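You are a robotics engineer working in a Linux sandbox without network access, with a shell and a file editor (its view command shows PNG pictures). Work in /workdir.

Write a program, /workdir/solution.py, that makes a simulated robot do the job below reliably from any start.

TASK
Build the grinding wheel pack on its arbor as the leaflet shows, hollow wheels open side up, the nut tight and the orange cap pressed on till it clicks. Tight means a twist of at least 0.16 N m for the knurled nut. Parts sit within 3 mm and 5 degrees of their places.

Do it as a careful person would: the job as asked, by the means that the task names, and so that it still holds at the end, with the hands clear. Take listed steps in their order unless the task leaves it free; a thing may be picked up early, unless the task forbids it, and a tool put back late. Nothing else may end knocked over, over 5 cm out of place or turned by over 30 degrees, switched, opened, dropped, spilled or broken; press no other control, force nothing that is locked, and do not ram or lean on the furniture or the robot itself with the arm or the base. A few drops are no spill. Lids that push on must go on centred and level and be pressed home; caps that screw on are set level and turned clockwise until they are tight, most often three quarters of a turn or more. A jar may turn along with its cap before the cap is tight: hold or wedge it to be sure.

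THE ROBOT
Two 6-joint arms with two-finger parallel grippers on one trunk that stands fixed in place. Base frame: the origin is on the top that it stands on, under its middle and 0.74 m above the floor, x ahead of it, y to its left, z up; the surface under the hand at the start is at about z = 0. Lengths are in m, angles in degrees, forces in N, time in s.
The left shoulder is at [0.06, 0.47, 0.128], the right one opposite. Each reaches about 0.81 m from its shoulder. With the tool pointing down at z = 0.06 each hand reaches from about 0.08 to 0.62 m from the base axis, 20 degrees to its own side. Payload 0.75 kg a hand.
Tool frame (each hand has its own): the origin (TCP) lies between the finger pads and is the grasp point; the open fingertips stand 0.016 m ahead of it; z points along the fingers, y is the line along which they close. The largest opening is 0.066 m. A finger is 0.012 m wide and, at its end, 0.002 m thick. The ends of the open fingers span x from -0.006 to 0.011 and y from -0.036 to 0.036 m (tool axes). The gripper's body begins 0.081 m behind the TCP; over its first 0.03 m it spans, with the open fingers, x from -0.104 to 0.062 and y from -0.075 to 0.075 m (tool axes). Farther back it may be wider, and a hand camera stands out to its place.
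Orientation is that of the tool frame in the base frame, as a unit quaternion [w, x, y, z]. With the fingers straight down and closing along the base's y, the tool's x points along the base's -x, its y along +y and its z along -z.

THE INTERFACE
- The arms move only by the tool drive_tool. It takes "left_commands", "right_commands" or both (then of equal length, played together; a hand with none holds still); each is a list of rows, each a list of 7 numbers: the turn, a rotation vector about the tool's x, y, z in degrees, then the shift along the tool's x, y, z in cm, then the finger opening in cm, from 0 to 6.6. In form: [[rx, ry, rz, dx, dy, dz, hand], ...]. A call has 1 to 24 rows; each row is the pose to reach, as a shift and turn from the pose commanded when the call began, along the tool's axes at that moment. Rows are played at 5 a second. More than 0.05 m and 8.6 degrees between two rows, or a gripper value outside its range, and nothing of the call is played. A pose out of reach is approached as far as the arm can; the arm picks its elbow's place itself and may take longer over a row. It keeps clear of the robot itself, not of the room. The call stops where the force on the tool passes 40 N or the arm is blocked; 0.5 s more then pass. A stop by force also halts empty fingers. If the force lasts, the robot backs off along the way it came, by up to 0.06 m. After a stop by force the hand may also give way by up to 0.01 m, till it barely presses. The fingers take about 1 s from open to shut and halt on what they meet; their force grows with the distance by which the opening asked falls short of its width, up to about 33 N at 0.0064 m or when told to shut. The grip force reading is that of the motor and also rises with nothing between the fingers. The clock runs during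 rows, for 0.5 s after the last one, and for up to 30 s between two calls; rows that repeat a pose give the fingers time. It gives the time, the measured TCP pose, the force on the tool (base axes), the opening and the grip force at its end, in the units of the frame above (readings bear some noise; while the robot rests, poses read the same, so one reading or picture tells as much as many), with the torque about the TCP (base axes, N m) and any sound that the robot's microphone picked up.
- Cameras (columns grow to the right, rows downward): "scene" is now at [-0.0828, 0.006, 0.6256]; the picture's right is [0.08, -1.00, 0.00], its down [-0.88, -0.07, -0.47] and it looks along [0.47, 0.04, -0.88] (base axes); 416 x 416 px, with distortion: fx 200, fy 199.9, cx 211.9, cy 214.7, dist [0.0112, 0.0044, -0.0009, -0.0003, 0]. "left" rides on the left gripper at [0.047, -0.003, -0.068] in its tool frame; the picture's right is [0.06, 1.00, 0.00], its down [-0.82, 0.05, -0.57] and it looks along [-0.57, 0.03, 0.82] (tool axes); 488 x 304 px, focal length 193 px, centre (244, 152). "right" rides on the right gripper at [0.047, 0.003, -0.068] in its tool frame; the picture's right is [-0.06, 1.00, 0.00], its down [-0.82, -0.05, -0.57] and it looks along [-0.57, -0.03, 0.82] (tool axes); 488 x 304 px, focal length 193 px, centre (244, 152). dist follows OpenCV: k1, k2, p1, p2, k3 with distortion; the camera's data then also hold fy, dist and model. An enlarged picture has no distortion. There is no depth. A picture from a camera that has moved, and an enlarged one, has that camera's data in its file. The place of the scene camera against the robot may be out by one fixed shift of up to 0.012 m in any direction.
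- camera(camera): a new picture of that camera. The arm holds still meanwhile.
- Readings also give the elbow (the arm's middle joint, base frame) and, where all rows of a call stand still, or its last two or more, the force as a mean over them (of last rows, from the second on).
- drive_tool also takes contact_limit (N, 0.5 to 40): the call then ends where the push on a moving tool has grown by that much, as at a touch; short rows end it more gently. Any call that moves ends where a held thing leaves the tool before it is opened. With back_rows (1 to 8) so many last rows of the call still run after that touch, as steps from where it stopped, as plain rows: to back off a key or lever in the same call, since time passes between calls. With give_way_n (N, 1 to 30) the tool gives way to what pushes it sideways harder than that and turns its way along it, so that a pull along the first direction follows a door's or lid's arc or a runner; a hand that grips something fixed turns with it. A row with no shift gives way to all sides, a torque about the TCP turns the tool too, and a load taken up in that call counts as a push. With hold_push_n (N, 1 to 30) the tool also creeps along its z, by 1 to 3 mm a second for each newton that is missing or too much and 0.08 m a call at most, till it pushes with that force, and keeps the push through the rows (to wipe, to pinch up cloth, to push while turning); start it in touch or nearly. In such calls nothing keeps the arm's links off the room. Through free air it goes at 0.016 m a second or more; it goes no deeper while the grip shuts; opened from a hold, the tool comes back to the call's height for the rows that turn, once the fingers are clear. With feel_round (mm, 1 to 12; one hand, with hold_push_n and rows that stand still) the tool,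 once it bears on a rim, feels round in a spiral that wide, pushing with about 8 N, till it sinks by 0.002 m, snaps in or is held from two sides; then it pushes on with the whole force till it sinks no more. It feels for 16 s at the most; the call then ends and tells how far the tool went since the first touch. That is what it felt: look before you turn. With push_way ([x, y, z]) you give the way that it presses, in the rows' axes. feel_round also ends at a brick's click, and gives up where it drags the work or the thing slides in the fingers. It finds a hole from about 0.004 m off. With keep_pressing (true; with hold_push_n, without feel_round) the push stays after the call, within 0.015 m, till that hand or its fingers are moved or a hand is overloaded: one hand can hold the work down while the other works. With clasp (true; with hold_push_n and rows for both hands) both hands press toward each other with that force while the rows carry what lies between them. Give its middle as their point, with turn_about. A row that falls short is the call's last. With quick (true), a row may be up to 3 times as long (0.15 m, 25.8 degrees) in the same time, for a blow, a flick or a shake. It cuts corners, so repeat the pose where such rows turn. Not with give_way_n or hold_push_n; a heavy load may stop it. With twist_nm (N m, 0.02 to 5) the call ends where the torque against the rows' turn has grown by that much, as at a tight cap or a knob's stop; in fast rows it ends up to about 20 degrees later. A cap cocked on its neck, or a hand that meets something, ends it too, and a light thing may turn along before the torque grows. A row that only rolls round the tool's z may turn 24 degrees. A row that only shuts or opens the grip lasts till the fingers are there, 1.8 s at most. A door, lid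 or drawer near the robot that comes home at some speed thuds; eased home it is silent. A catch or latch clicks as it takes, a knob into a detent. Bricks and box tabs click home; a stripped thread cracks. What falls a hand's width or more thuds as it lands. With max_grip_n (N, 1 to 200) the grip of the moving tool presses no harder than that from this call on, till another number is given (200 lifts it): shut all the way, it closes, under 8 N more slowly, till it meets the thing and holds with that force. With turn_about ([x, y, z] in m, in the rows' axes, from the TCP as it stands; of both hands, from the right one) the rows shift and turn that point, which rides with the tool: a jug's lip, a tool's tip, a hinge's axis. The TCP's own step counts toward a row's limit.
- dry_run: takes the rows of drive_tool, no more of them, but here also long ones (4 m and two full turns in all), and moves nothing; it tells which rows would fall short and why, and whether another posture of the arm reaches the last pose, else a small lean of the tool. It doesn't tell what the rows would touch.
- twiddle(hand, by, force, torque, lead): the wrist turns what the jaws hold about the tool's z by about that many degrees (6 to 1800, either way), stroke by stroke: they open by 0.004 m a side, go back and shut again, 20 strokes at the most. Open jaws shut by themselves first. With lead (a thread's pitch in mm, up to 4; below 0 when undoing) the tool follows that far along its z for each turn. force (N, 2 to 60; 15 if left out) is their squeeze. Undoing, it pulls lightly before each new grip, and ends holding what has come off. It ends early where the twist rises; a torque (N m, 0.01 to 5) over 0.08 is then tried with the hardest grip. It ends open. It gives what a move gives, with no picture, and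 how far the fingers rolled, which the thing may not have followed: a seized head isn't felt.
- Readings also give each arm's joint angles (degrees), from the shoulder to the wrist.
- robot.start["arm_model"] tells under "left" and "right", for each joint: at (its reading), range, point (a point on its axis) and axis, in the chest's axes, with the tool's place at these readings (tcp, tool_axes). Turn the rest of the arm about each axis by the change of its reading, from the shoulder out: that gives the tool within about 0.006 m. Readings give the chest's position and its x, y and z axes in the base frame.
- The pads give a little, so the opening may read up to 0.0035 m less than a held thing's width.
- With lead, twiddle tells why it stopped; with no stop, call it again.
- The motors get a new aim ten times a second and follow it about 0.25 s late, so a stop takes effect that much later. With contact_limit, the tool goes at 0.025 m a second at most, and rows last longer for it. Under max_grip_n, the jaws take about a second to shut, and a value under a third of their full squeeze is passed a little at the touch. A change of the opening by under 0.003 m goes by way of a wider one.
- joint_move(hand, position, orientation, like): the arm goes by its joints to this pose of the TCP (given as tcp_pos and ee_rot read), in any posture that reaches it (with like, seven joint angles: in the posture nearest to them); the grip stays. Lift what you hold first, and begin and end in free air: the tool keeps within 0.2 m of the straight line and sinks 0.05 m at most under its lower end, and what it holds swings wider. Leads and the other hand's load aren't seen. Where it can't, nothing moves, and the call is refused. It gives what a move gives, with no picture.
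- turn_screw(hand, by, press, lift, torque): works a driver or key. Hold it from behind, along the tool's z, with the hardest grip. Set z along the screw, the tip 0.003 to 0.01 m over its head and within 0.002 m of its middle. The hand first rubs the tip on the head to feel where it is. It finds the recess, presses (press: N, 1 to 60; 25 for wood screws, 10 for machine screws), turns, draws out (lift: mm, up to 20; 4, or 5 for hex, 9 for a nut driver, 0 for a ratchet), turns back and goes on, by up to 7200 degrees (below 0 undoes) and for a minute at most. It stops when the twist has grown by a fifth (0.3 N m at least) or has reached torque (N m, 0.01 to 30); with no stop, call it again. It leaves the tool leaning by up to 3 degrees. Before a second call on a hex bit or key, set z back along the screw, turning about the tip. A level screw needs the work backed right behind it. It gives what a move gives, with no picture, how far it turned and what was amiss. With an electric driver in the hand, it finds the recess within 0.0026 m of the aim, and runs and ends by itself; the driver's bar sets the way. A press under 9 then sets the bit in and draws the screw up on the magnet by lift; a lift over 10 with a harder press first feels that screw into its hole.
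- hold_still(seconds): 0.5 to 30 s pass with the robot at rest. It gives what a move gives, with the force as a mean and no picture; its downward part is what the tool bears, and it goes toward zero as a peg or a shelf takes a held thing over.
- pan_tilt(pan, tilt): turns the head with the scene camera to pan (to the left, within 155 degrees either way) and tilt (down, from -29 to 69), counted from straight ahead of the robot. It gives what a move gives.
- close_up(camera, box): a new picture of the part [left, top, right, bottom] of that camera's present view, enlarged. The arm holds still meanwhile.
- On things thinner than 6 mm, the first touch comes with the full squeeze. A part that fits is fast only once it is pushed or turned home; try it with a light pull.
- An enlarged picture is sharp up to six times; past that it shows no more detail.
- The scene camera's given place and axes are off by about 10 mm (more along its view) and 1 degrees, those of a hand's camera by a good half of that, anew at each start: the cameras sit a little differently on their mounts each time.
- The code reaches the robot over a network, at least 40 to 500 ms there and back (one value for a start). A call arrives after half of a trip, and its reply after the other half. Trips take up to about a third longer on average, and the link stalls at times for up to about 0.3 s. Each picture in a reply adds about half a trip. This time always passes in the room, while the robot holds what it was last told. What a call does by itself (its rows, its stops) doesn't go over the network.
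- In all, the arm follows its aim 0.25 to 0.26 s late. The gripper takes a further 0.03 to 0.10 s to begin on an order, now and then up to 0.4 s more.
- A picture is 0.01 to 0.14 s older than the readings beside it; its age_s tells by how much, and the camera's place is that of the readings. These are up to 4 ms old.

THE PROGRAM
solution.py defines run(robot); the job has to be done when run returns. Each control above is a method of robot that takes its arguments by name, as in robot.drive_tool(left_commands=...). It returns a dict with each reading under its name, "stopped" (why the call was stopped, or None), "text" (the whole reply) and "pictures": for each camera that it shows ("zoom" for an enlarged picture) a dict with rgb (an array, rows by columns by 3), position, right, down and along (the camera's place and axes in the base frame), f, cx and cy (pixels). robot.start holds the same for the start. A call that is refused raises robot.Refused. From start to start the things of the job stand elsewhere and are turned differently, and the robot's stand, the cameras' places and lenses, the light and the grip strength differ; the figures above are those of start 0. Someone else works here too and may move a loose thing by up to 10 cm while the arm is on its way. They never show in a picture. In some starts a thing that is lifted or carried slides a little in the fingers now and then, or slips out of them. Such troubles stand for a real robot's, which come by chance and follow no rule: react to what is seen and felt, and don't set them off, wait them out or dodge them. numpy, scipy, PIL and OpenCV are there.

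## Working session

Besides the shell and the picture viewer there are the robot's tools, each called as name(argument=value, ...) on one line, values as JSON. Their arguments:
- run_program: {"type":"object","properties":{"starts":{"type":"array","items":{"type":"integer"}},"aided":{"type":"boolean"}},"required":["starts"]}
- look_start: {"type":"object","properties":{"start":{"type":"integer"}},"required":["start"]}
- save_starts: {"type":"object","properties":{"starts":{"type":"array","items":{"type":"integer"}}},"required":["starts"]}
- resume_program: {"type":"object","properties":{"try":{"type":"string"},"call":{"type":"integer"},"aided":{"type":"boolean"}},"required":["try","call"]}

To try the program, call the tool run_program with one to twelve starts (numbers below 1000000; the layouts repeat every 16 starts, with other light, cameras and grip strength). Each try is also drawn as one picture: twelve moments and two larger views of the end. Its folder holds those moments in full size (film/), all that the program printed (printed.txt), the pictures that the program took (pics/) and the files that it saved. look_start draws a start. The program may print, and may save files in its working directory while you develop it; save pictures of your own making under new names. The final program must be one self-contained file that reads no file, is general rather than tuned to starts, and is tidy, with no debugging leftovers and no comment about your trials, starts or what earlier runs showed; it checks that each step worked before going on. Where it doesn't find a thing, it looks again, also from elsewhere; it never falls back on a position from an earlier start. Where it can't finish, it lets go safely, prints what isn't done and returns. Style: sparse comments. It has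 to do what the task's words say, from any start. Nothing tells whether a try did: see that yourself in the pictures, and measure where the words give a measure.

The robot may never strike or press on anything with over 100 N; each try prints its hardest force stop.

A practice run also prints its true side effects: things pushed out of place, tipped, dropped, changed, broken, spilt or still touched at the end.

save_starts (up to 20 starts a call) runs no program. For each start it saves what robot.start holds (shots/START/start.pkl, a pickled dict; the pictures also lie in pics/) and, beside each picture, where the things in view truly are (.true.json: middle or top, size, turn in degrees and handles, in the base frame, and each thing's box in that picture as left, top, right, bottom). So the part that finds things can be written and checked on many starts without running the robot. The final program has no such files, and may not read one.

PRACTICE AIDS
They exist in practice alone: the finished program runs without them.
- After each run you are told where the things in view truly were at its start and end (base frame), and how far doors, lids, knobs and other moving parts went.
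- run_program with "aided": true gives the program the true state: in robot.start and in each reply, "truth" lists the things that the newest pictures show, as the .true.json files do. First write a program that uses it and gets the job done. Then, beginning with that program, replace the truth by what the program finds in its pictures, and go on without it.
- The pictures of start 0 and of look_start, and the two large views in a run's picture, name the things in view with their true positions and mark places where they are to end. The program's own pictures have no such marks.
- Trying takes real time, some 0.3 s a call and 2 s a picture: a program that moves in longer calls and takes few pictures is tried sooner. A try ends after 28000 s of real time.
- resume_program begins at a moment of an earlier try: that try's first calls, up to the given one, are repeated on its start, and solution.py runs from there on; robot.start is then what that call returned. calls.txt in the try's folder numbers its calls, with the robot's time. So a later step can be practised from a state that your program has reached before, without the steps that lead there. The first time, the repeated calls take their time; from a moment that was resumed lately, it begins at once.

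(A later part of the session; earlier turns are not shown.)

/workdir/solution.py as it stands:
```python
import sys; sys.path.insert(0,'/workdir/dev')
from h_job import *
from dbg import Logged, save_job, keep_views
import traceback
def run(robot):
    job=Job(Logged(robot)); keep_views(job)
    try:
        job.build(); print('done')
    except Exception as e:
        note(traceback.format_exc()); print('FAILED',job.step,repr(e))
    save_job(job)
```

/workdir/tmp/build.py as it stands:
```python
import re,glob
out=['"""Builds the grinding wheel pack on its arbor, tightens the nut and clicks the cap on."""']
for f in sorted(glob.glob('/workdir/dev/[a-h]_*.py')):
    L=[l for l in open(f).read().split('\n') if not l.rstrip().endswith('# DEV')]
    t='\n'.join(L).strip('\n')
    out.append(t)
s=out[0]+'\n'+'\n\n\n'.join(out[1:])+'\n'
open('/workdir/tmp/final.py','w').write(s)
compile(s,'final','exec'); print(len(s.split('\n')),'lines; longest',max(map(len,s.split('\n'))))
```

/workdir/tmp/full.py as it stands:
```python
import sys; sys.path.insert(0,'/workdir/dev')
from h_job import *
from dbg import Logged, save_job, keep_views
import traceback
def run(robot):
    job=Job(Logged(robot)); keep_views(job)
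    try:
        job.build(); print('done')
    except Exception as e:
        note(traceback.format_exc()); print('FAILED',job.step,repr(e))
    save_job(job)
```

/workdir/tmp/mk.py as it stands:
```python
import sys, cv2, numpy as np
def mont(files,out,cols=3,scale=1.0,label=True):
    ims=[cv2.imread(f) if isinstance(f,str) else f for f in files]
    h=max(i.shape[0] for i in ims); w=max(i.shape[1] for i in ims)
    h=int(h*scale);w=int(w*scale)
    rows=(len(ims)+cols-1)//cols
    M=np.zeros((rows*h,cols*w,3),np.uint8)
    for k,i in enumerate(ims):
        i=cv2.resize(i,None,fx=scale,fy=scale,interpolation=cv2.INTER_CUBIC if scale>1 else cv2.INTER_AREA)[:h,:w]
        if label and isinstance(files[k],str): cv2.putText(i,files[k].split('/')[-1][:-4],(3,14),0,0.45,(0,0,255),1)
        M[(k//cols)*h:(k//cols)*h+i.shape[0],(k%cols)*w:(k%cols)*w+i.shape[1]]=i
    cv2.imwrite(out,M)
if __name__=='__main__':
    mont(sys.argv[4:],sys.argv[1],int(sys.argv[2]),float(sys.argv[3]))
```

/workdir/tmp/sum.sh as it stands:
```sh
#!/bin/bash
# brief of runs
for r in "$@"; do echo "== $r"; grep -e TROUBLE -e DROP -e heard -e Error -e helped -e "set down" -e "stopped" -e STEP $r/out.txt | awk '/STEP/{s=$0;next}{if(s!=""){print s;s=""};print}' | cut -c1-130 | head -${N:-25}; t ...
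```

```bash
cd /workdir; N=8 tmp/sum.sh runs/031_* | cut -c1-150; for r in runs/031_*; do echo == $r; grep -e twist -e "stroke.*True" $r/out.txt | cut -c1-130; done; grep -h "heard" runs/03[01]_*/out.txt | sed 's/.*heard//' | sort | uniq -c
```

```text
== runs/031_start50
[391 666s] STEP 10 orange cap
[415 702s]    heard snap
[420 709s] saved
== runs/031_start51
[211 340s] STEP 7 cup wheel
[224 361s]    stopped stopped in row 7 (right hand): the held thing left the tool; the commanded pose is now the
[224 361s] TROUBLE the arm was stopped on its way
[416 638s] STEP 10 orange cap
[438 672s]    heard snap
[443 679s] saved
== runs/031_start62
[366 687s] STEP 10 orange cap
[391 727s]    heard snap
[396 736s] saved
== runs/031_start65
[262 543s] STEP 9 knurled nut
[280 576s]    stopped stopped in row 18 (right hand): the force on the tool changed by as much as was asked; the
[382 756s] STEP 10 orange cap
[403 794s]    heard snap
[408 802s] saved
== runs/031_start79
[391 717s] STEP 10 orange cap
[412 754s]   set down [ 364.6 -271.2   12.8] 102.5 [1.4 0.2 2.3]
[434 793s]   set down [ 365.6 -271.    11.6] 14.97 [0.3 1.2 2.8]
[464 835s]    heard snap
[470 844s] saved
== runs/031_start50
[375 651s]   stroke -145.76 16.86 [1.3 0.9] [ 0.1 -0.4  0.7] True [ 0.1  1.4 -0.3]
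[384 660s]    twist -141.82 3.2 1.0 28.9
[385 661s]    twist -137.57 1.8 1.0 28.5
[386 662s]    twist -133.69 3.8 1.0 28.5
[386 662s]   stroke -145.09 -133.69 [0.9 1.3] [ 1.1  8.4 -0.7] True [-4.4 -1.7 -0.7]
== runs/031_start51
[402 625s]   stroke -145.13 18.12 [0.7 0.4] [-0.5 -0.4  0. ] True [-3.6 -4.5  0.7]
[412 635s]    twist -142.41 3.2 0.6 28.3
[413 636s]    twist -138.4 3.5 0.6 28.3
[413 636s]   stroke -145.58 -138.4 [0.4 0.5] [ 0.4 -5.6  0.5] True [-0.1  1.3 -0.4]
== runs/031_start62
[353 672s]   stroke -145.03 48.51 [1.  0.6] [0.4 0.7 0.4] True [-1.4  0.9 -0.7]
[359 680s]    twist -141.7 2.6 0.9 29.0
[360 681s]    twist -138.02 2.3 0.9 29.0
[361 682s]    twist -133.99 2.1 0.9 28.5
[362 684s]    twist -129.88 3.5 0.9 28.5
[363 685s]    twist -126.03 4.2 0.9 28.5
[363 685s]   stroke -145.48 -126.03 [0.6 0.4] [ 1.1 -1.1  0.6] True [-2.2  0.8 -0.1]
== runs/031_start65
[367 739s]   stroke -145.1 51.69 [0.8 1. ] [-0.4 -0.3  4.4] True [-6.6 -4.3 -1.6]
[377 751s]    twist -141.76 3.5 0.85 28.5
[378 752s]    twist -138.21 3.5 0.85 28.5
[379 753s]    twist -133.69 3.8 0.85 28.5
[379 753s]   stroke -145.3 -133.69 [1.  0.9] [ 1.1 -2.9 -0.2] True [ 2.2  0.6 -0. ]
== runs/031_start79
[378 702s]   stroke -145.49 41.51 [0.7 0.9] [1.6 3.  2.1] True [-2.8 -0.3 -1.1]
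[384 710s]    twist -142.3 1.5 0.9 28.5
[385 711s]    twist -138.99 3.4 0.9 28.5
[386 712s]    twist -135.0 3.9 0.9 28.5
[386 712s]   stroke -146.02 -135.0 [0.9 0.7] [-2.4 -5.1  0.9] True [-3.6 -0.5 -1.3]
     11  snap
```

```bash
cd /workdir; python3 tmp/build.py; cp tmp/final.py solution.py; grep -n -e "open(" -e "import " -e "print(" -e "note(" -e DEV -e "#" solution.py | cut -c1-150; sed -n '/^def directions/,/^def grid/p' solution.py; sed -n '/    def make_safe/,$p' solution.py
```

```text
1703 lines; longest 120
2:from functools import lru_cache
4:import cv2
5:import numpy as np
6:from scipy.optimize import least_squares
7:from scipy.spatial.transform import Rotation
72:COLOURS = {  # ranges of hue, saturation and value
410:THREAD = 10 * MM  # how far the nut screws down from where it comes to rest
709:FLAT = (np.array([20, 20, 0.1]) * MM, [0.05, 0.05, 10])  # the slack of what lies flat on the table
710:SURE, FAIR, FAINT = 0.52, 0.4, 0.3  # grades of likeness
801:        colour = 0.6 + 0.4 * colour  # from close by, metal mirrors the lamps and what lies round it
958:PAD = np.array([3, 0, 9]) * MM  # the middle of the finger pads, in the tool frame
1151:TIGHT = 0.27  # N m; well over the 0.16 that is asked, as the reading bears friction
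1161:    # Moving about
1194:    # Finding things
1254:        self.take_note(find_parts(views, PACK[self.step:]))
1256:    def take_note(self, fits):
1283:                self.take_note(find_parts([view], PACK[self.step:]))
1355:    # Handling parts
1427:    # Work at the arbor
1630:    # The whole job
1687:        print(f"Not done: {left or 'taking the hands clear'} ({reason}).")
1693:            print(f"The hands aren't parked ({trouble}).")
1700:        print("The pack is built, the nut is tight and the cap has clicked.")
def directions(count):
    """Directions spread evenly from straight up to straight down."""
    index = np.arange(count) + 0.5
    up = 1 - 2 * index / count
    return np.c_[np.sqrt(1 - up ** 2)[:, None] * np.c_[np.cos(2.4 * index), np.sin(2.4 * index)], up]


def on_table(point):
    return -0.085 < point[0] < 0.62 and abs(point[1]) < 0.56


def grid(*lines):
    def make_safe(self):
        """Leaves both hands empty and clear of things."""
        for arm in self.arms:
            if arm.load:
                arm.fingers(0)
                if arm.opening > 5 * MM:
                    self.set_down(arm)
                else:
                    arm.load, self.released = None, True
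            if not arm.parked:
                arm.ease()
                arm.fingers(max(arm.aim, arm.opening + 5 * MM))
                self.withdraw(arm)

    def persist(self, action, tries, recover=()):
        """Repeats an action that runs into trouble, after setting things right."""
        for attempt in range(tries):
            try:
                for remedy in recover if attempt else ():
                    remedy()
                return action()
            except (Trouble, ValueError, self.robot.Refused):
                if attempt == tries - 1:
                    raise

    def note_failure(self):
        """Has the next grasp come from another side."""
        self.plan.failed += [arm.pose.R for arm in self.arms if not arm.parked]

    def add_part(self):
        self.persist(self.fit_on, 12, [self.note_failure, self.make_safe, self.survey])
        self.persist(self.click_cap if PACK[self.step] is CAP else self.seat, 3, [self.make_safe])

    def build(self):
        self.persist(self.set_up, 3, [self.make_safe])
        self.persist(lambda: self.seek(PACK), 2, [self.make_safe])
        while self.step < len(PACK):
            self.persist(self.add_part, 2, [self.make_safe, self.survey])
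            if PACK[self.step] is NUT:
                self.persist(self.screw_down, 3, [self.make_safe])
            self.step += 1
            self.room.stack, self.plan.failed, self.doubted, self.released = Arbor.after(self.step), [], [], False
        for arm in self.arms:
            self.persist(lambda: self.park(arm), 3, [self.make_safe])

    def unload(self):
        """Lowers what is still held till it touches something, and lets it go."""
        for arm in self.arms:
            if arm.load:
                lowest = arm.pose(arm.load.pose(arm.load.part.hull))[:, 2].min()
                arm.move(arm.pose.shifted(-lowest * Z), 0.008, contact_limit=12)
                self.let_go(arm, spread_for(arm.load.part))

    def give_up(self, reason):
        left = ", ".join(part.name for part in PACK[self.step:])
        print(f"Not done: {left or 'taking the hands clear'} ({reason}).")
        try:
            self.persist(self.make_safe, 2, [self.unload])
            for arm in self.arms:
                self.park(arm)
        except Exception as trouble:
            print(f"The hands aren't parked ({trouble}).")


def run(robot):
    job = Job(robot)
    try:
        job.build()
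        print("The pack is built, the nut is tight and the cap has clicked.")
    except Exception as trouble:
        job.give_up(trouble)
```

run_program(starts=[100,101,102,103,104,105,106,107])

```text
start 100: the program ran to its end; ended at 721 s after 402 calls; force stops 0; side effects: none; picture: runs/032_start100/film.png
truly, at the start (base frame, m): back flange middle [0.242, -0.157, 0.023], turned -90.0 degrees; flat grinding wheel middle [0.075, 0.114, 0.023], turned -80.0 degrees; short spacer middle [0.127, 0.285, 0.023], turned -80.0 degrees; pointed grinding wheel middle [0.141, 0.206, 0.023], turned -80.0 degrees; long spacer middle [0.349, 0.193, 0.01], turned -56.0 degrees; dish grinding wheel middle [0.254, 0.343, 0.007], turned 63.0 degrees; short spacer middle [0.323, -0.237, 0.023], turned -90.0 degrees; cup grinding wheel middle [0.093, -0.16, 0.01], turned 166.0 degrees; clamp collar middle [0.062, 0.193, 0.023], turned -80.0 degrees; knurled nut middle [0.108, -0.24, 0.01], turned -173.0 degrees; thread cap middle [0.282, -0.318, 0.018], turned 168.0 degrees; peg board middle [0.283, -0.237, 0.012], turned -90.0 degrees; peg board middle [0.101, 0.2, 0.012], turned -80.0 degrees; wheel pack leaflet middle [0.527, 0.014, 0.133], turned -84.0 degrees
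truly, at the end (base frame, m): back flange middle [0.217, -0.01, 0.049], turned -12.0 degrees; flat grinding wheel middle [0.217, -0.01, 0.058], turned -64.0 degrees; pointed grinding wheel middle [0.217, -0.01, 0.078], turned -71.0 degrees; long spacer middle [0.217, -0.01, 0.093], turned -87.0 degrees; dish grinding wheel middle [0.217, -0.01, 0.109], turned -71.0 degrees; short spacer middle [0.217, -0.01, 0.068], turned 0.0 degrees; cup grinding wheel middle [0.217, -0.01, 0.13], turned 145.0 degrees; clamp collar middle [0.217, -0.01, 0.133], turned -38.0 degrees; knurled nut middle [0.217, -0.01, 0.148], turned 179.0 degrees; thread cap middle [0.217, -0.01, 0.169], turned -107.0 degrees; peg board middle [0.283, -0.237, 0.012], turned -90.0 degrees; label feeder middle [0.401, 0.755, 0.038], turned -90.0 degrees; peg board middle [0.101, 0.2, 0.012], turned -80.0 degrees; work shorts middle [0.089, -0.752, 0.032], its own corners (two of the hem, then the upper outer ends) [[0.045, -0.744, 0.001], [0.055, -0.857, 0.001], [0.164, -0.866, 0.006], [0.185, -0.745, 0.002]], the middle of its top edge [0.122, -0.827, 0.001], 19% lying open
The pack is built, the nut is tight and the cap has clicked.

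start 101: the program ran to its end; ended at 134 s after 62 calls; force stops 0; side effects: none; picture: runs/032_start101/film.png
truly, at the start (base frame, m): back flange middle [0.286, -0.139, 0.023], turned -91.0 degrees; flat grinding wheel middle [0.233, 0.091, 0.023], turned -87.0 degrees; short spacer middle [0.305, 0.255, 0.023], turned -87.0 degrees; pointed grinding wheel middle [0.309, 0.175, 0.023], turned -87.0 degrees; long spacer middle [0.388, 0.273, 0.01], turned -12.0 degrees; dish grinding wheel middle [0.143, 0.279, 0.007], turned 86.0 degrees; short spacer middle [0.364, -0.221, 0.023], turned -91.0 degrees; cup grinding wheel middle [0.188, -0.359, 0.01], turned -168.0 degrees; clamp collar middle [0.229, 0.171, 0.023], turned -87.0 degrees; knurled nut middle [0.289, -0.052, 0.02], turned -39.0 degrees; thread cap middle [0.396, -0.039, 0.008], turned 177.0 degrees; peg board middle [0.269, 0.173, 0.012], turned -87.0 degrees; peg board middle [0.324, -0.22, 0.012], turned -91.0 degrees; work shorts middle [0.139, -0.752, 0.032], its own corners (two of the hem, then the upper outer ends) [[0.095, -0.744, 0.001], [0.105, -0.857, 0.001], [0.214, -0.866, 0.006], [0.235, -0.745, 0.002]], the middle of its top edge [0.172, -0.827, 0.001], 19% lying open
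truly, at the end (base frame, m): back flange middle [0.286, -0.139, 0.023], turned -91.0 degrees; flat grinding wheel middle [0.233, 0.091, 0.023], turned -87.0 degrees; short spacer middle [0.305, 0.255, 0.023], turned -87.0 degrees; pointed grinding wheel middle [0.309, 0.175, 0.023], turned -87.0 degrees; long spacer middle [0.388, 0.273, 0.01], turned -12.0 degrees; dish grinding wheel middle [0.143, 0.279, 0.007], turned 86.0 degrees; short spacer middle [0.364, -0.221, 0.023], turned -91.0 degrees; cup grinding wheel middle [0.188, -0.359, 0.01], turned -168.0 degrees; clamp collar middle [0.229, 0.171, 0.023], turned -87.0 degrees; knurled nut middle [0.289, -0.052, 0.02], turned -39.0 degrees; thread cap middle [0.396, -0.039, 0.008], turned 177.0 degrees; peg board middle [0.324, -0.22, 0.012], turned -91.0 degrees; peg board middle [0.269, 0.173, 0.012], turned -87.0 degrees; shipping label middle [0.425, 0.755, 0.075], turned -90.0 degrees; work shorts middle [0.139, -0.752, 0.032], its own corners (two of the hem, then the upper outer ends) [[0.095, -0.744, 0.001], [0.105, -0.857, 0.001], [0.214, -0.866, 0.006], [0.235, -0.745, 0.002]], the middle of its top edge [0.172, -0.827, 0.001], 19% lying open; label feeder middle [0.451, 0.755, 0.038], turned -90.0 degrees
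Not done: back flange, flat wheel, short spacer, pointed wheel, long spacer, dish wheel, short spacer, cup wheel, clamp collar, knurled nut, orange cap (a hand camera doesn't show the arbor).

start 102: the program ran to its end; ended at 741 s after 449 calls; force stops 0; side effects: none; picture: runs/032_start102/film.png
truly, at the start (base frame, m): back flange middle [0.157, -0.093, 0.023], turned -87.0 degrees; flat grinding wheel middle [0.194, 0.194, 0.023], turned -93.0 degrees; short spacer middle [0.283, 0.349, 0.023], turned -93.0 degrees; pointed grinding wheel middle [0.279, 0.269, 0.023], turned -93.0 degrees; long spacer middle [0.386, 0.165, 0.01], turned -102.0 degrees; dish grinding wheel middle [0.411, 0.281, 0.007], turned 148.0 degrees; short spacer middle [0.24, -0.169, 0.023], turned -87.0 degrees; cup grinding wheel middle [0.367, 0.01, 0.01], turned 89.0 degrees; clamp collar middle [0.199, 0.274, 0.023], turned -93.0 degrees; knurled nut middle [0.111, -0.2, 0.01], turned 12.0 degrees; thread cap middle [0.379, -0.065, 0.008], turned -60.0 degrees; peg board middle [0.239, 0.272, 0.012], turned -93.0 degrees; work shorts middle [0.139, -0.702, 0.032], its own corners (two of the hem, then the upper outer ends) [[0.095, -0.694, 0.001], [0.105, -0.807, 0.001], [0.214, -0.816, 0.006], [0.235, -0.695, 0.002]], the middle of its top edge [0.172, -0.777, 0.001], 19% lying open; wheel pack leaflet middle [0.567, 0.01, 0.133], turned -93.0 degrees; peg board middle [0.2, -0.171, 0.012], turned -87.0 degrees
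truly, at the end (base frame, m): flat grinding wheel middle [0.267, 0.04, 0.058], turned -95.0 degrees; short spacer middle [0.267, 0.04, 0.068], turned 174.0 degrees; pointed grinding wheel middle [0.267, 0.04, 0.078], turned -120.0 degrees; long spacer middle [0.267, 0.04, 0.093], turned -112.0 degrees; dish grinding wheel middle [0.267, 0.04, 0.109], turned 141.0 degrees; short spacer middle [0.267, 0.04, 0.115], turned -21.0 degrees; cup grinding wheel middle [0.267, 0.04, 0.13], turned 5.0 degrees; clamp collar middle [0.267, 0.04, 0.133], turned 115.0 degrees; knurled nut middle [0.267, 0.04, 0.148], turned 5.0 degrees; thread cap middle [0.267, 0.04, 0.169], turned -54.0 degrees; peg board middle [0.238, 0.272, 0.012], turned -93.0 degrees; work shorts middle [0.139, -0.702, 0.032], its own corners (two of the hem, then the upper outer ends) [[0.095, -0.694, 0.001], [0.105, -0.807, 0.001], [0.214, -0.816, 0.006], [0.235, -0.695, 0.002]], the middle of its top edge [0.172, -0.777, 0.001], 19% lying open; peg board middle [0.2, -0.171, 0.012], turned -87.0 degrees; shipping label middle [0.425, 0.805, 0.075], turned -90.0 degrees; label feeder middle [0.451, 0.805, 0.038], turned -90.0 degrees
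The pack is built, the nut is tight and the cap has clicked.

start 103: the program ran to its end; ended at 635 s after 400 calls; force stops 0; side effects: none; picture: runs/032_start103/film.png
truly, at the start (base frame, m): back flange middle [0.185, -0.136, 0.023], turned -97.0 degrees; flat grinding wheel middle [0.137, 0.105, 0.023], turned -90.0 degrees; short spacer middle [0.217, 0.265, 0.023], turned -90.0 degrees; pointed grinding wheel middle [0.217, 0.185, 0.023], turned -90.0 degrees; long spacer middle [0.07, 0.333, 0.01], turned 46.0 degrees; dish grinding wheel middle [0.291, 0.139, 0.007], turned 10.0 degrees; short spacer middle [0.255, -0.225, 0.023], turned -97.0 degrees; cup grinding wheel middle [0.282, 0.005, 0.01], turned 23.0 degrees; clamp collar middle [0.137, 0.185, 0.023], turned -90.0 degrees; knurled nut middle [0.07, -0.2, 0.01], turned 12.0 degrees; thread cap middle [0.04, -0.303, 0.008], turned 136.0 degrees; wheel pack leaflet middle [0.452, -0.019, 0.133], turned -93.0 degrees; peg board middle [0.177, 0.185, 0.012], turned -90.0 degrees; peg board middle [0.215, -0.22, 0.012], turned -97.0 degrees
truly, at the end (base frame, m): back flange middle [0.167, -0.01, 0.049], turned -54.0 degrees; flat grinding wheel middle [0.167, -0.01, 0.058], turned -60.0 degrees; short spacer middle [0.167, -0.01, 0.068], turned -32.0 degrees; pointed grinding wheel middle [0.167, -0.01, 0.078], turned -95.0 degrees; dish grinding wheel middle [0.167, -0.01, 0.109], turned -15.0 degrees; short spacer middle [0.167, -0.01, 0.115], turned -8.0 degrees; cup grinding wheel middle [0.167, -0.01, 0.13], turned 55.0 degrees; clamp collar middle [0.167, -0.01, 0.133], turned 19.0 degrees; knurled nut middle [0.167, -0.01, 0.148], turned -5.0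 degrees; thread cap middle [0.167, -0.01, 0.169], turned 94.0 degrees; shipping label middle [0.325, 0.755, 0.075], turned -90.0 degrees; peg board middle [0.215, -0.22, 0.012], turned -97.0 degrees; label feeder middle [0.351, 0.755, 0.038], turned -90.0 degrees; peg board middle [0.177, 0.185, 0.012], turned -90.0 degrees; work shorts middle [0.039, -0.752, 0.032], its own corners (two of the hem, then the upper outer ends) [[-0.005, -0.744, 0.001], [0.005, -0.857, 0.001], [0.114, -0.866, 0.006], [0.135, -0.745, 0.002]], the middle of its top edge [0.072, -0.827, 0.001], 19% lying open
The pack is built, the nut is tight and the cap has clicked.

start 104: the program ran to its end; ended at 707 s after 470 calls; force stops 0; side effects: none; picture: runs/032_start104/film.png
truly, at the start (base frame, m): back flange middle [0.039, -0.181, 0.023], turned -74.0 degrees; flat grinding wheel middle [0.078, 0.134, 0.023], turned -99.0 degrees; short spacer middle [0.182, 0.279, 0.023], turned -99.0 degrees; pointed grinding wheel middle [0.17, 0.2, 0.023], turned -99.0 degrees; long spacer middle [0.253, -0.133, 0.01], turned -80.0 degrees; dish grinding wheel middle [0.114, 0.325, 0.018], turned -116.0 degrees; short spacer middle [0.139, -0.235, 0.023], turned -74.0 degrees; cup grinding wheel middle [0.221, 0.024, 0.01], turned 45.0 degrees; clamp collar middle [0.091, 0.213, 0.023], turned -99.0 degrees; knurled nut middle [0.0, 0.152, 0.01], turned 83.0 degrees; thread cap middle [0.092, -0.088, 0.008], turned -6.0 degrees; wheel pack leaflet middle [0.438, 0.053, 0.133], turned -88.0 degrees; shipping label middle [0.275, 0.755, 0.075], turned -90.0 degrees; peg board middle [0.1, -0.246, 0.012], turned -74.0 degrees; label feeder middle [0.301, 0.755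, 0.038], turned -90.0 degrees; peg board middle [0.13, 0.207, 0.012], turned -99.0 degrees
truly, at the end (base frame, m): flat grinding wheel middle [0.117, -0.01, 0.058], turned -29.0 degrees; pointed grinding wheel middle [0.117, -0.01, 0.078], turned -95.0 degrees; dish grinding wheel middle [0.117, -0.01, 0.109], turned -1.0 degrees; cup grinding wheel middle [0.117, -0.01, 0.13], turned 85.0 degrees; clamp collar middle [0.117, -0.01, 0.133], turned -50.0 degrees; knurled nut middle [0.117, -0.01, 0.148], turned 5.0 degrees; thread cap middle [0.117, -0.01, 0.169], turned 100.0 degrees; shipping label middle [0.275, 0.755, 0.075], turned -90.0 degrees; peg board middle [0.101, -0.247, 0.012], turned -74.0 degrees; label feeder middle [0.301, 0.755, 0.038], turned -90.0 degrees; peg board middle [0.13, 0.207, 0.012], turned -99.0 degrees
The pack is built, the nut is tight and the cap has clicked.

start 105: the program ran to its end; ended at 2244 s after 1142 calls; force stops 0; side effects: none; picture: runs/032_start105/film.png
truly, at the start (base frame, m): back flange middle [0.105, -0.096, 0.023], turned -102.0 degrees; flat grinding wheel middle [0.201, 0.161, 0.023], turned -90.0 degrees; short spacer middle [0.282, 0.321, 0.023], turned -90.0 degrees; pointed grinding wheel middle [0.281, 0.241, 0.023], turned -90.0 degrees; long spacer middle [0.164, -0.015, 0.015], turned -175.0 degrees; dish grinding wheel middle [0.112, 0.223, 0.007], turned 5.0 degrees; short spacer middle [0.167, -0.191, 0.023], turned -102.0 degrees; cup grinding wheel middle [0.347, 0.007, 0.01], turned -157.0 degrees; clamp collar middle [0.201, 0.241, 0.023], turned -90.0 degrees; knurled nut middle [0.344, 0.076, 0.01], turned -163.0 degrees; thread cap middle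 [0.055, -0.299, 0.008], turned 58.0 degrees; peg board middle [0.241, 0.241, 0.012], turned -90.0 degrees; peg board middle [0.128, -0.183, 0.012], turned -102.0 degrees; wheel pack leaflet middle [0.532, -0.032, 0.133], turned -84.0 degrees
truly, at the end (base frame, m): flat grinding wheel middle [0.217, 0.04, 0.058], turned -34.0 degrees; short spacer middle [0.217, 0.04, 0.068], turned -90.0 degrees; pointed grinding wheel middle [0.217, 0.04, 0.078], turned -169.0 degrees; dish grinding wheel middle [0.217, 0.04, 0.109], turned -17.0 degrees; cup grinding wheel middle [0.217, 0.04, 0.13], turned -178.0 degrees; clamp collar middle [0.217, 0.04, 0.133], turned 146.0 degrees; knurled nut middle [0.217, 0.04, 0.147], turned 36.0 degrees; thread cap middle [0.055, -0.299, 0.008], turned 58.0 degrees; peg board middle [0.241, 0.241, 0.012], turned -90.0 degrees; work shorts middle [0.09, -0.702, 0.032], its own corners (two of the hem, then the upper outer ends) [[0.045, -0.694, 0.001], [0.056, -0.807, 0.001], [0.165, -0.816, 0.006], [0.185, -0.695, 0.002]], the middle of its top edge [0.122, -0.777, 0.001], 19% lying open; peg board middle [0.128, -0.183, 0.012], turned -102.0 degrees; shipping label middle [0.375, 0.805, 0.075], turned -90.0 degrees; label feeder middle [0.401, 0.805, 0.038], turned -90.0 degrees
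Not done: knurled nut, orange cap (it doesn't get tight).

start 106: the program ran to its end; ended at 741 s after 450 calls; force stops 0; side effects: none; picture: runs/032_start106/film.png
truly, at the start (base frame, m): back flange middle [0.135, -0.144, 0.023], turned -77.0 degrees; flat grinding wheel middle [0.23, 0.104, 0.023], turned -93.0 degrees; short spacer middle [0.318, 0.26, 0.023], turned -93.0 degrees; pointed grinding wheel middle [0.314, 0.18, 0.023], turned -93.0 degrees; long spacer middle [0.393, -0.033, 0.01], turned 91.0 degrees; dish grinding wheel middle [0.284, 0.345, 0.007], turned -88.0 degrees; short spacer middle [0.231, -0.204, 0.023], turned -77.0 degrees; cup grinding wheel middle [0.139, -0.316, 0.021], turned -85.0 degrees; clamp collar middle [0.234, 0.184, 0.023], turned -93.0 degrees; knurled nut middle [0.234, -0.339, 0.01], turned 144.0 degrees; thread cap middle [0.372, -0.194, 0.008], turned -179.0 degrees; peg board middle [0.274, 0.182, 0.012], turned -93.0 degrees; peg board middle [0.192, -0.213, 0.012], turned -77.0 degrees; wheel pack leaflet middle [0.572, -0.076, 0.133], turned -100.0 degrees
truly, at the end (base frame, m): flat grinding wheel middle [0.267, -0.01, 0.058], turned -126.0 degrees; short spacer middle [0.267, -0.01, 0.115], turned 177.0 degrees; pointed grinding wheel middle [0.267, -0.01, 0.078], turned 167.0 degrees; long spacer middle [0.267, -0.01, 0.093], turned 93.0 degrees; dish grinding wheel middle [0.267, -0.01, 0.109], turned -123.0 degrees; short spacer middle [0.267, -0.01, 0.068], turned -5.0 degrees; cup grinding wheel middle [0.267, -0.01, 0.13], turned 153.0 degrees; clamp collar middle [0.267, -0.01, 0.133], turned 159.0 degrees; knurled nut middle [0.267, -0.01, 0.148],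 turned 122.0 degrees; thread cap middle [0.267, -0.01, 0.169], turned 80.0 degrees; peg board middle [0.192, -0.213, 0.012], turned -77.0 degrees; peg board middle [0.274, 0.182, 0.012], turned -93.0 degrees; work shorts middle [0.14, -0.752, 0.032], its own corners (two of the hem, then the upper outer ends) [[0.095, -0.744, 0.001], [0.106, -0.857, 0.001], [0.215, -0.866, 0.006], [0.235, -0.745, 0.002]], the middle of its top edge [0.172, -0.827, 0.001], 19% lying open; label feeder middle [0.451, 0.755, 0.038], turned -90.0 degrees
The pack is built, the nut is tight and the cap has clicked.

start 107: the program ran to its end; ended at 652 s after 393 calls; force stops 0; side effects: none; picture: runs/032_start107/film.png
truly, at the start (base frame, m): back flange middle [0.171, -0.151, 0.023], turned -97.0 degrees; flat grinding wheel middle [0.207, 0.103, 0.023], turned -95.0 degrees; short spacer middle [0.3, 0.255, 0.023], turned -95.0 degrees; pointed grinding wheel middle [0.293, 0.176, 0.023], turned -95.0 degrees; long spacer middle [0.104, 0.185, 0.01], turned -106.0 degrees; dish grinding wheel middle [0.211, 0.349, 0.007], turned 131.0 degrees; short spacer middle [0.24, -0.241, 0.023], turned -97.0 degrees; cup grinding wheel middle [0.318, -0.164, 0.01], turned 141.0 degrees; clamp collar middle [0.214, 0.182, 0.023], turned -95.0 degrees; knurled nut middle [0.143, -0.008, 0.01], turned -176.0 degrees; thread cap middle [0.327, 0.003, 0.008], turned 122.0 degrees; peg board middle [0.254, 0.179, 0.012], turned -95.0 degrees; wheel pack leaflet middle [0.522, -0.066, 0.133], turned -97.0 degrees; peg board middle [0.2, -0.236, 0.012], turned -97.0 degrees
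truly, at the end (base frame, m): flat grinding wheel middle [0.217, -0.01, 0.058], turned -125.0 degrees; short spacer middle [0.217, -0.01, 0.068], turned 167.0 degrees; pointed grinding wheel middle [0.217, -0.01, 0.078], turned -126.0 degrees; dish grinding wheel middle [0.217, -0.01, 0.109], turned -40.0 degrees; cup grinding wheel middle [0.217, -0.01, 0.13], turned -168.0 degrees; clamp collar middle [0.217, -0.01, 0.133], turned -56.0 degrees; knurled nut middle [0.217, -0.01, 0.148], turned 23.0 degrees; thread cap middle [0.217, -0.01, 0.169], turned -134.0 degrees; peg board middle [0.2, -0.236, 0.012], turned -97.0 degrees; shipping label middle [0.375, 0.755, 0.075], turned -90.0 degrees; peg board middle [0.253, 0.179, 0.012], turned -95.0 degrees; label feeder middle [0.401, 0.755, 0.038], turned -90.0 degrees
The pack is built, the nut is tight and the cap has clicked.
```

```bash
cd /workdir; ls runs/032_start101/pics/*zoom.png | head -30 | xargs -n1 basename | tr '\n' ' '; python3 tmp/mk.py tmp/m.png 4 0.75 $(ls runs/032_start101/pics/*zoom.png | head -16); head -5 runs/032_start105/calls.txt | cut -c1-250; grep -n "twist" runs/032_start105/calls.txt | head -14 | cut -c1-250
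```

```text
002_zoom.png 005_zoom.png 006_zoom.png 007_zoom.png 010_zoom.png 013_zoom.png 017_zoom.png 020_zoom.png 022_zoom.png 025_zoom.png 030_zoom.png 031_zoom.png 032_zoom.png 033_zoom.png 036_zoom.png 038_zoom.png 042_zoom.png 045_zoom.png 047_zoom.png 050_zoom.png 055_zoom.png 056_zoom.png 057_zoom.png 058_zoom.png 061_zoom.png 064_zoom.png 068_zoom.png 071_zoom.png 073_zoom.png 076_zoom.png 1 3.3 s drive_tool
2 3.6 s close_up
3 7.5 s drive_tool
4 7.8 s close_up
5 8.5 s close_up
```

View /workdir/tmp/m.png

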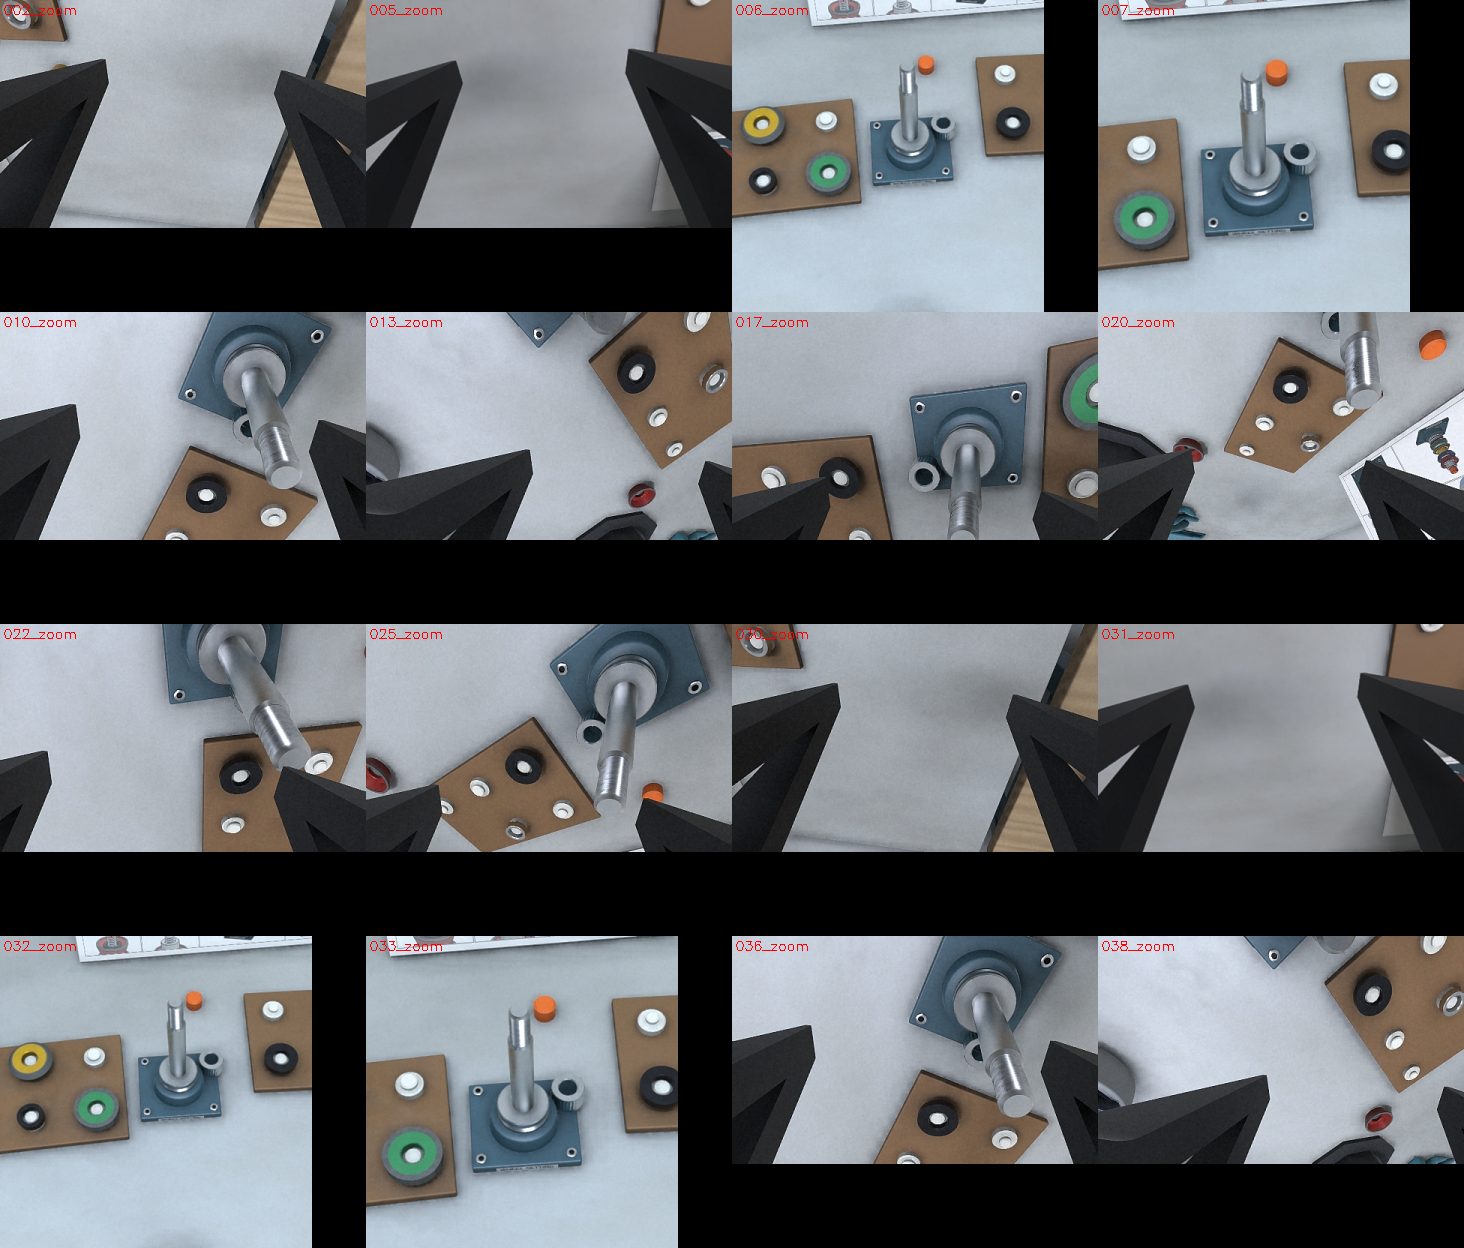

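```bash
cd /workdir; cp tmp/full.py solution.py
```

```text
(no output)
```

run_program(starts=[101,105])

```text
start 101: the program ran to its end; ended at 110 s after 59 calls; force stops 0; side effects: none; picture: runs/033_start101/film.png
truly, at the start (base frame, m): back flange middle [0.286, -0.139, 0.023], turned -91.0 degrees; flat grinding wheel middle [0.233, 0.091, 0.023], turned -87.0 degrees; short spacer middle [0.305, 0.255, 0.023], turned -87.0 degrees; pointed grinding wheel middle [0.309, 0.175, 0.023], turned -87.0 degrees; long spacer middle [0.388, 0.273, 0.01], turned -12.0 degrees; dish grinding wheel middle [0.143, 0.279, 0.007], turned 86.0 degrees; short spacer middle [0.364, -0.221, 0.023], turned -91.0 degrees; cup grinding wheel middle [0.188, -0.359, 0.01], turned -168.0 degrees; clamp collar middle [0.229, 0.171, 0.023], turned -87.0 degrees; knurled nut middle [0.289, -0.052, 0.02], turned -39.0 degrees; thread cap middle [0.396, -0.039, 0.008], turned 177.0 degrees; peg board middle [0.269, 0.173, 0.012], turned -87.0 degrees; peg board middle [0.324, -0.22, 0.012], turned -91.0 degrees; work shorts middle [0.139, -0.752, 0.032], its own corners (two of the hem, then the upper outer ends) [[0.095, -0.744, 0.001], [0.105, -0.857, 0.001], [0.214, -0.866, 0.006], [0.235, -0.745, 0.002]], the middle of its top edge [0.172, -0.827, 0.001], 19% lying open
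truly, at the end (base frame, m): back flange middle [0.286, -0.139, 0.023], turned -91.0 degrees; flat grinding wheel middle [0.233, 0.091, 0.023], turned -87.0 degrees; short spacer middle [0.305, 0.255, 0.023], turned -87.0 degrees; pointed grinding wheel middle [0.309, 0.175, 0.023], turned -87.0 degrees; long spacer middle [0.388, 0.273, 0.01], turned -12.0 degrees; dish grinding wheel middle [0.143, 0.279, 0.007], turned 86.0 degrees; short spacer middle [0.364, -0.221, 0.023], turned -91.0 degrees; cup grinding wheel middle [0.188, -0.359, 0.01], turned -168.0 degrees; clamp collar middle [0.229, 0.171, 0.023], turned -87.0 degrees; knurled nut middle [0.289, -0.052, 0.02], turned -39.0 degrees; thread cap middle [0.396, -0.039, 0.008], turned 177.0 degrees; peg board middle [0.269, 0.173, 0.012], turned -87.0 degrees; peg board middle [0.324, -0.22, 0.012], turned -91.0 degrees; work shorts middle [0.139, -0.752, 0.032], its own corners (two of the hem, then the upper outer ends) [[0.095, -0.744, 0.001], [0.105, -0.857, 0.001], [0.214, -0.866, 0.006], [0.235, -0.745, 0.002]], the middle of its top edge [0.172, -0.827, 0.001], 19% lying open; wheel pack leaflet middle [0.578, -0.092, 0.133], turned -89.0 degrees
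FAILED 0 Trouble("a hand camera doesn't show the arbor")

start 105: the program ran to its end; ended at 763 s after 443 calls; force stops 0; side effects: none; picture: runs/033_start105/film.png
truly, at the start (base frame, m): back flange middle [0.105, -0.096, 0.023], turned -102.0 degrees; flat grinding wheel middle [0.201, 0.161, 0.023], turned -90.0 degrees; short spacer middle [0.282, 0.321, 0.023], turned -90.0 degrees; pointed grinding wheel middle [0.281, 0.241, 0.023], turned -90.0 degrees; long spacer middle [0.164, -0.015, 0.015], turned -175.0 degrees; dish grinding wheel middle [0.112, 0.223, 0.007], turned 5.0 degrees; short spacer middle [0.167, -0.191, 0.023], turned -102.0 degrees; cup grinding wheel middle [0.347, 0.007, 0.01], turned -157.0 degrees; clamp collar middle [0.201, 0.241, 0.023], turned -90.0 degrees; knurled nut middle [0.344, 0.076, 0.01], turned -163.0 degrees; thread cap middle [0.055, -0.299, 0.008], turned 58.0 degrees; peg board middle [0.241, 0.241, 0.012], turned -90.0 degrees; peg board middle [0.128, -0.183, 0.012], turned -102.0 degrees; wheel pack leaflet middle [0.532, -0.032, 0.133], turned -84.0 degrees
truly, at the end (base frame, m): flat grinding wheel middle [0.217, 0.04, 0.058], turned -36.0 degrees; short spacer middle [0.217, 0.04, 0.068], turned -24.0 degrees; pointed grinding wheel middle [0.217, 0.04, 0.078], turned 166.0 degrees; dish grinding wheel middle [0.217, 0.04, 0.109], turned 23.0 degrees; cup grinding wheel middle [0.217, 0.04, 0.13], turned -160.0 degrees; clamp collar middle [0.217, 0.04, 0.133], turned -52.0 degrees; knurled nut middle [0.217, 0.04, 0.148], turned 164.0 degrees; thread cap middle [0.217, 0.04, 0.169], turned -90.0 degrees; peg board middle [0.241, 0.241, 0.012], turned -90.0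 degrees; work shorts middle [0.09, -0.702, 0.032], its own corners (two of the hem, then the upper outer ends) [[0.045, -0.694, 0.001], [0.056, -0.807, 0.001], [0.165, -0.816, 0.006], [0.185, -0.695, 0.002]], the middle of its top edge [0.122, -0.777, 0.001], 19% lying open; peg board middle [0.128, -0.183, 0.012], turned -102.0 degrees; shipping label middle [0.375, 0.805, 0.075], turned -90.0 degrees; label feeder middle [0.401, 0.805, 0.038], turned -90.0 degrees
done
```

```bash
cd /workdir; head -12 runs/033_start101/out.txt | cut -c1-150; grep -h "scene arbor" runs/0{28,29,30,31}_*/out.txt | cut -c1-100 | head -30; echo; grep -e twist -e "stroke" -e TROUBLE runs/033_start105/out.txt | cut -c1-130 | tail -42
```

```text
[2 3s] mount left [1.5 2.9 0.1] [-0.5 -0.2  0.2] 0.83
[4 6s] mount right [ 5.  -2.1  4.8] [-0.1 -0.1 -0.7] 0.89
[6 6s] scene arbor 0.59 [237.8 -30.1   4.3] [-1.6  1.9  0.1]
[8 11s]   sighting left 0.11 [268.9 -13.2  -1.4] [-3.2  3.8 -5.3]
[10 16s]   sighting left 0.16 [255.6 -33.3  17.5] [-3.9  5.3  1.6]
[13 23s]   sighting left 0.19 [259.9   4.2  15.8] [2.2 3.4 2.3]
[15 27s]   sighting left 0.24 [239.8 -17.6  12.9] [-4.7 -0.5  3.9]
[17 31s]   sighting left 0.13 [272.5 -37.5  -8.7] [ 4.1 -5.1 -2.2]
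[19 35s]   sighting left 0.17 [253.3  -2.3 -24.7] [ 4.6  4.7 -1.9]
[19 35s] TROUBLE a hand camera doesn't show the arbor
[23 43s] mount left [1.5 2.9 0.1] [-0.5 -0.2  0.2] 0.83
[24 43s] mount right [ 5.  -2.1  4.8] [-0.1 -0.1 -0.7] 0.89
[6 8s] scene arbor 0.63 [272.    0.7 -15.8] [-0.4  0.8  0. ]
[6 8s] scene arbor 0.7 [162.   20.2 -13.4] [0.5 0.3 0.7]
[6 5s] scene arbor 0.65 [98.5 -7.3  4. ] [-0.   0.7  0. ]
[6 7s] scene arbor 0.67 [104.1   2.1   9.3] [0.5 1.  0.8]
[6 7s] scene arbor 0.7 [215.  -12.5  10.3] [-0.2  0.9  0.5]
[6 6s] scene arbor 0.58 [259.1   2.1  30.9] [ 0.8  0.6 -0.3]
[6 7s] scene arbor 0.68 [115.7   7.8   7. ] [ 0.3  0.8 -0.1]
[6 8s] scene arbor 0.66 [227.4  35.3  12. ] [ 0.5  0.1 -0.9]
[6 5s] scene arbor 0.62 [263.2  27.6  17.8] [-0.5  0.9 -0.6]
[6 7s] scene arbor 0.68 [157.1  -1.8  25.7] [0.3 0.4 0.4]
[6 8s] scene arbor 0.62 [261.6 -11.8   2.6] [ 0.1  0.7 -0.4]
[6 8s] scene arbor 0.64 [270.7 -10.6  19.4] [-0.2 -0.5  0.3]
[6 5s] scene arbor 0.67 [133.  -12.1  -0.6] [-0.2 -0.2  1. ]
[6 7s] scene arbor 0.62 [264.4 -11.5   2.9] [0.  0.7 0. ]
[6 6s] scene arbor 0.64 [200.2 -11.4  10.3] [0.2 0.3 0.9]
[6 7s] scene arbor 0.66 [260.5   3.9  10.7] [0.2 0.  0.1]
[6 8s] scene arbor 0.6 [260.3  -8.7 -16.5] [0.2 0.4 0.9]
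[6 5s] scene arbor 0.6 [124.2 -38.1  -2.5] [-1.8 -0.1  0.1]
[6 8s] scene arbor 0.64 [268.6  15.8  11.4] [0.7 1.  0.3]
[6 5s] scene arbor 0.68 [154.    3.1  21.7] [ 0.8 -0.  -0. ]
[6 8s] scene arbor 0.68 [125.  -17.3   8.3] [ 0.2 -0.9 -1.2]
[6 7s] scene arbor 0.64 [103.6  -9.    7.7] [0.3 1.  0.2]
[6 6s] scene arbor 0.62 [120.5 -28.3 -13.9] [-0.7  0.8 -0.3]
[6 8s] scene arbor 0.67 [184.4  -5.1   2. ] [ 0.7 -0.5  0.3]
[6 7s] scene arbor 0.61 [280.9 -24.4  -8.4] [ 0.6  0.4 -0.8]

[294 511s]   stroke 144.53 62.9 [0.9] [ 0.2  0.3 -0.3] True [-6.7  1.2  4.9]
[305 523s]    twist 141.46 0.9 0.9 28.4
[306 524s]    twist 137.07 1.3 0.9 28.4
[307 525s]    twist 133.29 1.4 0.9 28.4
[308 526s]    twist 129.24 1.6 0.9 28.4
[309 527s]    twist 125.36 1.1 0.9 28.4
[310 528s]    twist 121.16 1.1 0.9 28.4
[311 529s]    twist 117.28 1.6 0.9 28.4
[312 530s]    twist 113.18 1.4 0.9 28.4
[313 531s]    twist 109.59 1.7 0.9 28.4
[314 532s]    twist 105.2 1.5 0.9 28.4
[315 533s]    twist 101.38 1.3 0.9 28.4
[316 534s]    twist 97.42 1.0 0.9 28.4
[317 535s]    twist 93.4 1.3 0.9 28.4
[318 536s]    twist 89.22 1.6 0.9 28.4
[319 537s]    twist 85.24 1.4 0.9 28.4
[320 538s]    twist 81.61 1.4 0.9 28.4
[320 538s]   stroke 145.05 81.61 [0.9 0.9] [-1.5  2.   7.3] False [-2.7 -0.7  0.5]
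[329 553s]   stroke 145.56 -104.14 [0.4 1.1] [-2.2  6.7 -0.3] False [ 1.   0.6 -0. ]
[336 568s]   stroke 146.12 -103.27 [0.9 1.3] [ 2.  -6.6  0.4] False [ 0.1  1.  -0.7]
[344 584s]   stroke 145.08 -104.64 [0.7 1.6] [ 2.2 -8.2  0.1] False [ 0.3  0.3 -1.2]
[352 600s]   stroke 145.39 -104.22 [0.7 1. ] [ 2.8 -7.6  0.2] False [ 0.5  0.3 -1.9]
[359 617s]   stroke 145.96 -103.49 [0.8 0.9] [-0.9  6.1 -0.1] False [3.6 0.9 0.5]
[367 634s]   stroke 145.17 -104.68 [1.1 1.3] [-0.7  4.3  0. ] False [ 1.8  0.5 -0.3]
[375 652s]   stroke 145.95 -103.99 [0.8 1.3] [-0.1  4.9 -0.1] False [ 3.3  0.7 -0.5]
[385 671s]   stroke 144.61 -105.15 [0.6 1.3] [-0.7  1.6  1.1] False [ 1.   0.6 -0.8]
[393 684s]   stroke 145.58 98.39 [1.3 0.5] [-0.1 -0.1  0.4] True [-1.3 -0.7  1. ]
[401 693s]    twist 141.19 1.3 0.9 28.4
[402 694s]    twist 137.6 2.2 0.9 28.3
[403 695s]    twist 133.68 2.7 0.9 28.3
[404 696s]    twist 129.81 3.1 0.9 28.3
[405 697s]    twist 126.07 3.7 0.9 28.3
[405 697s]   stroke 145.38 126.07 [0.5 0.6] [-3.4  4.  -0.2] True [-0.4 -0.5  1.4]
```

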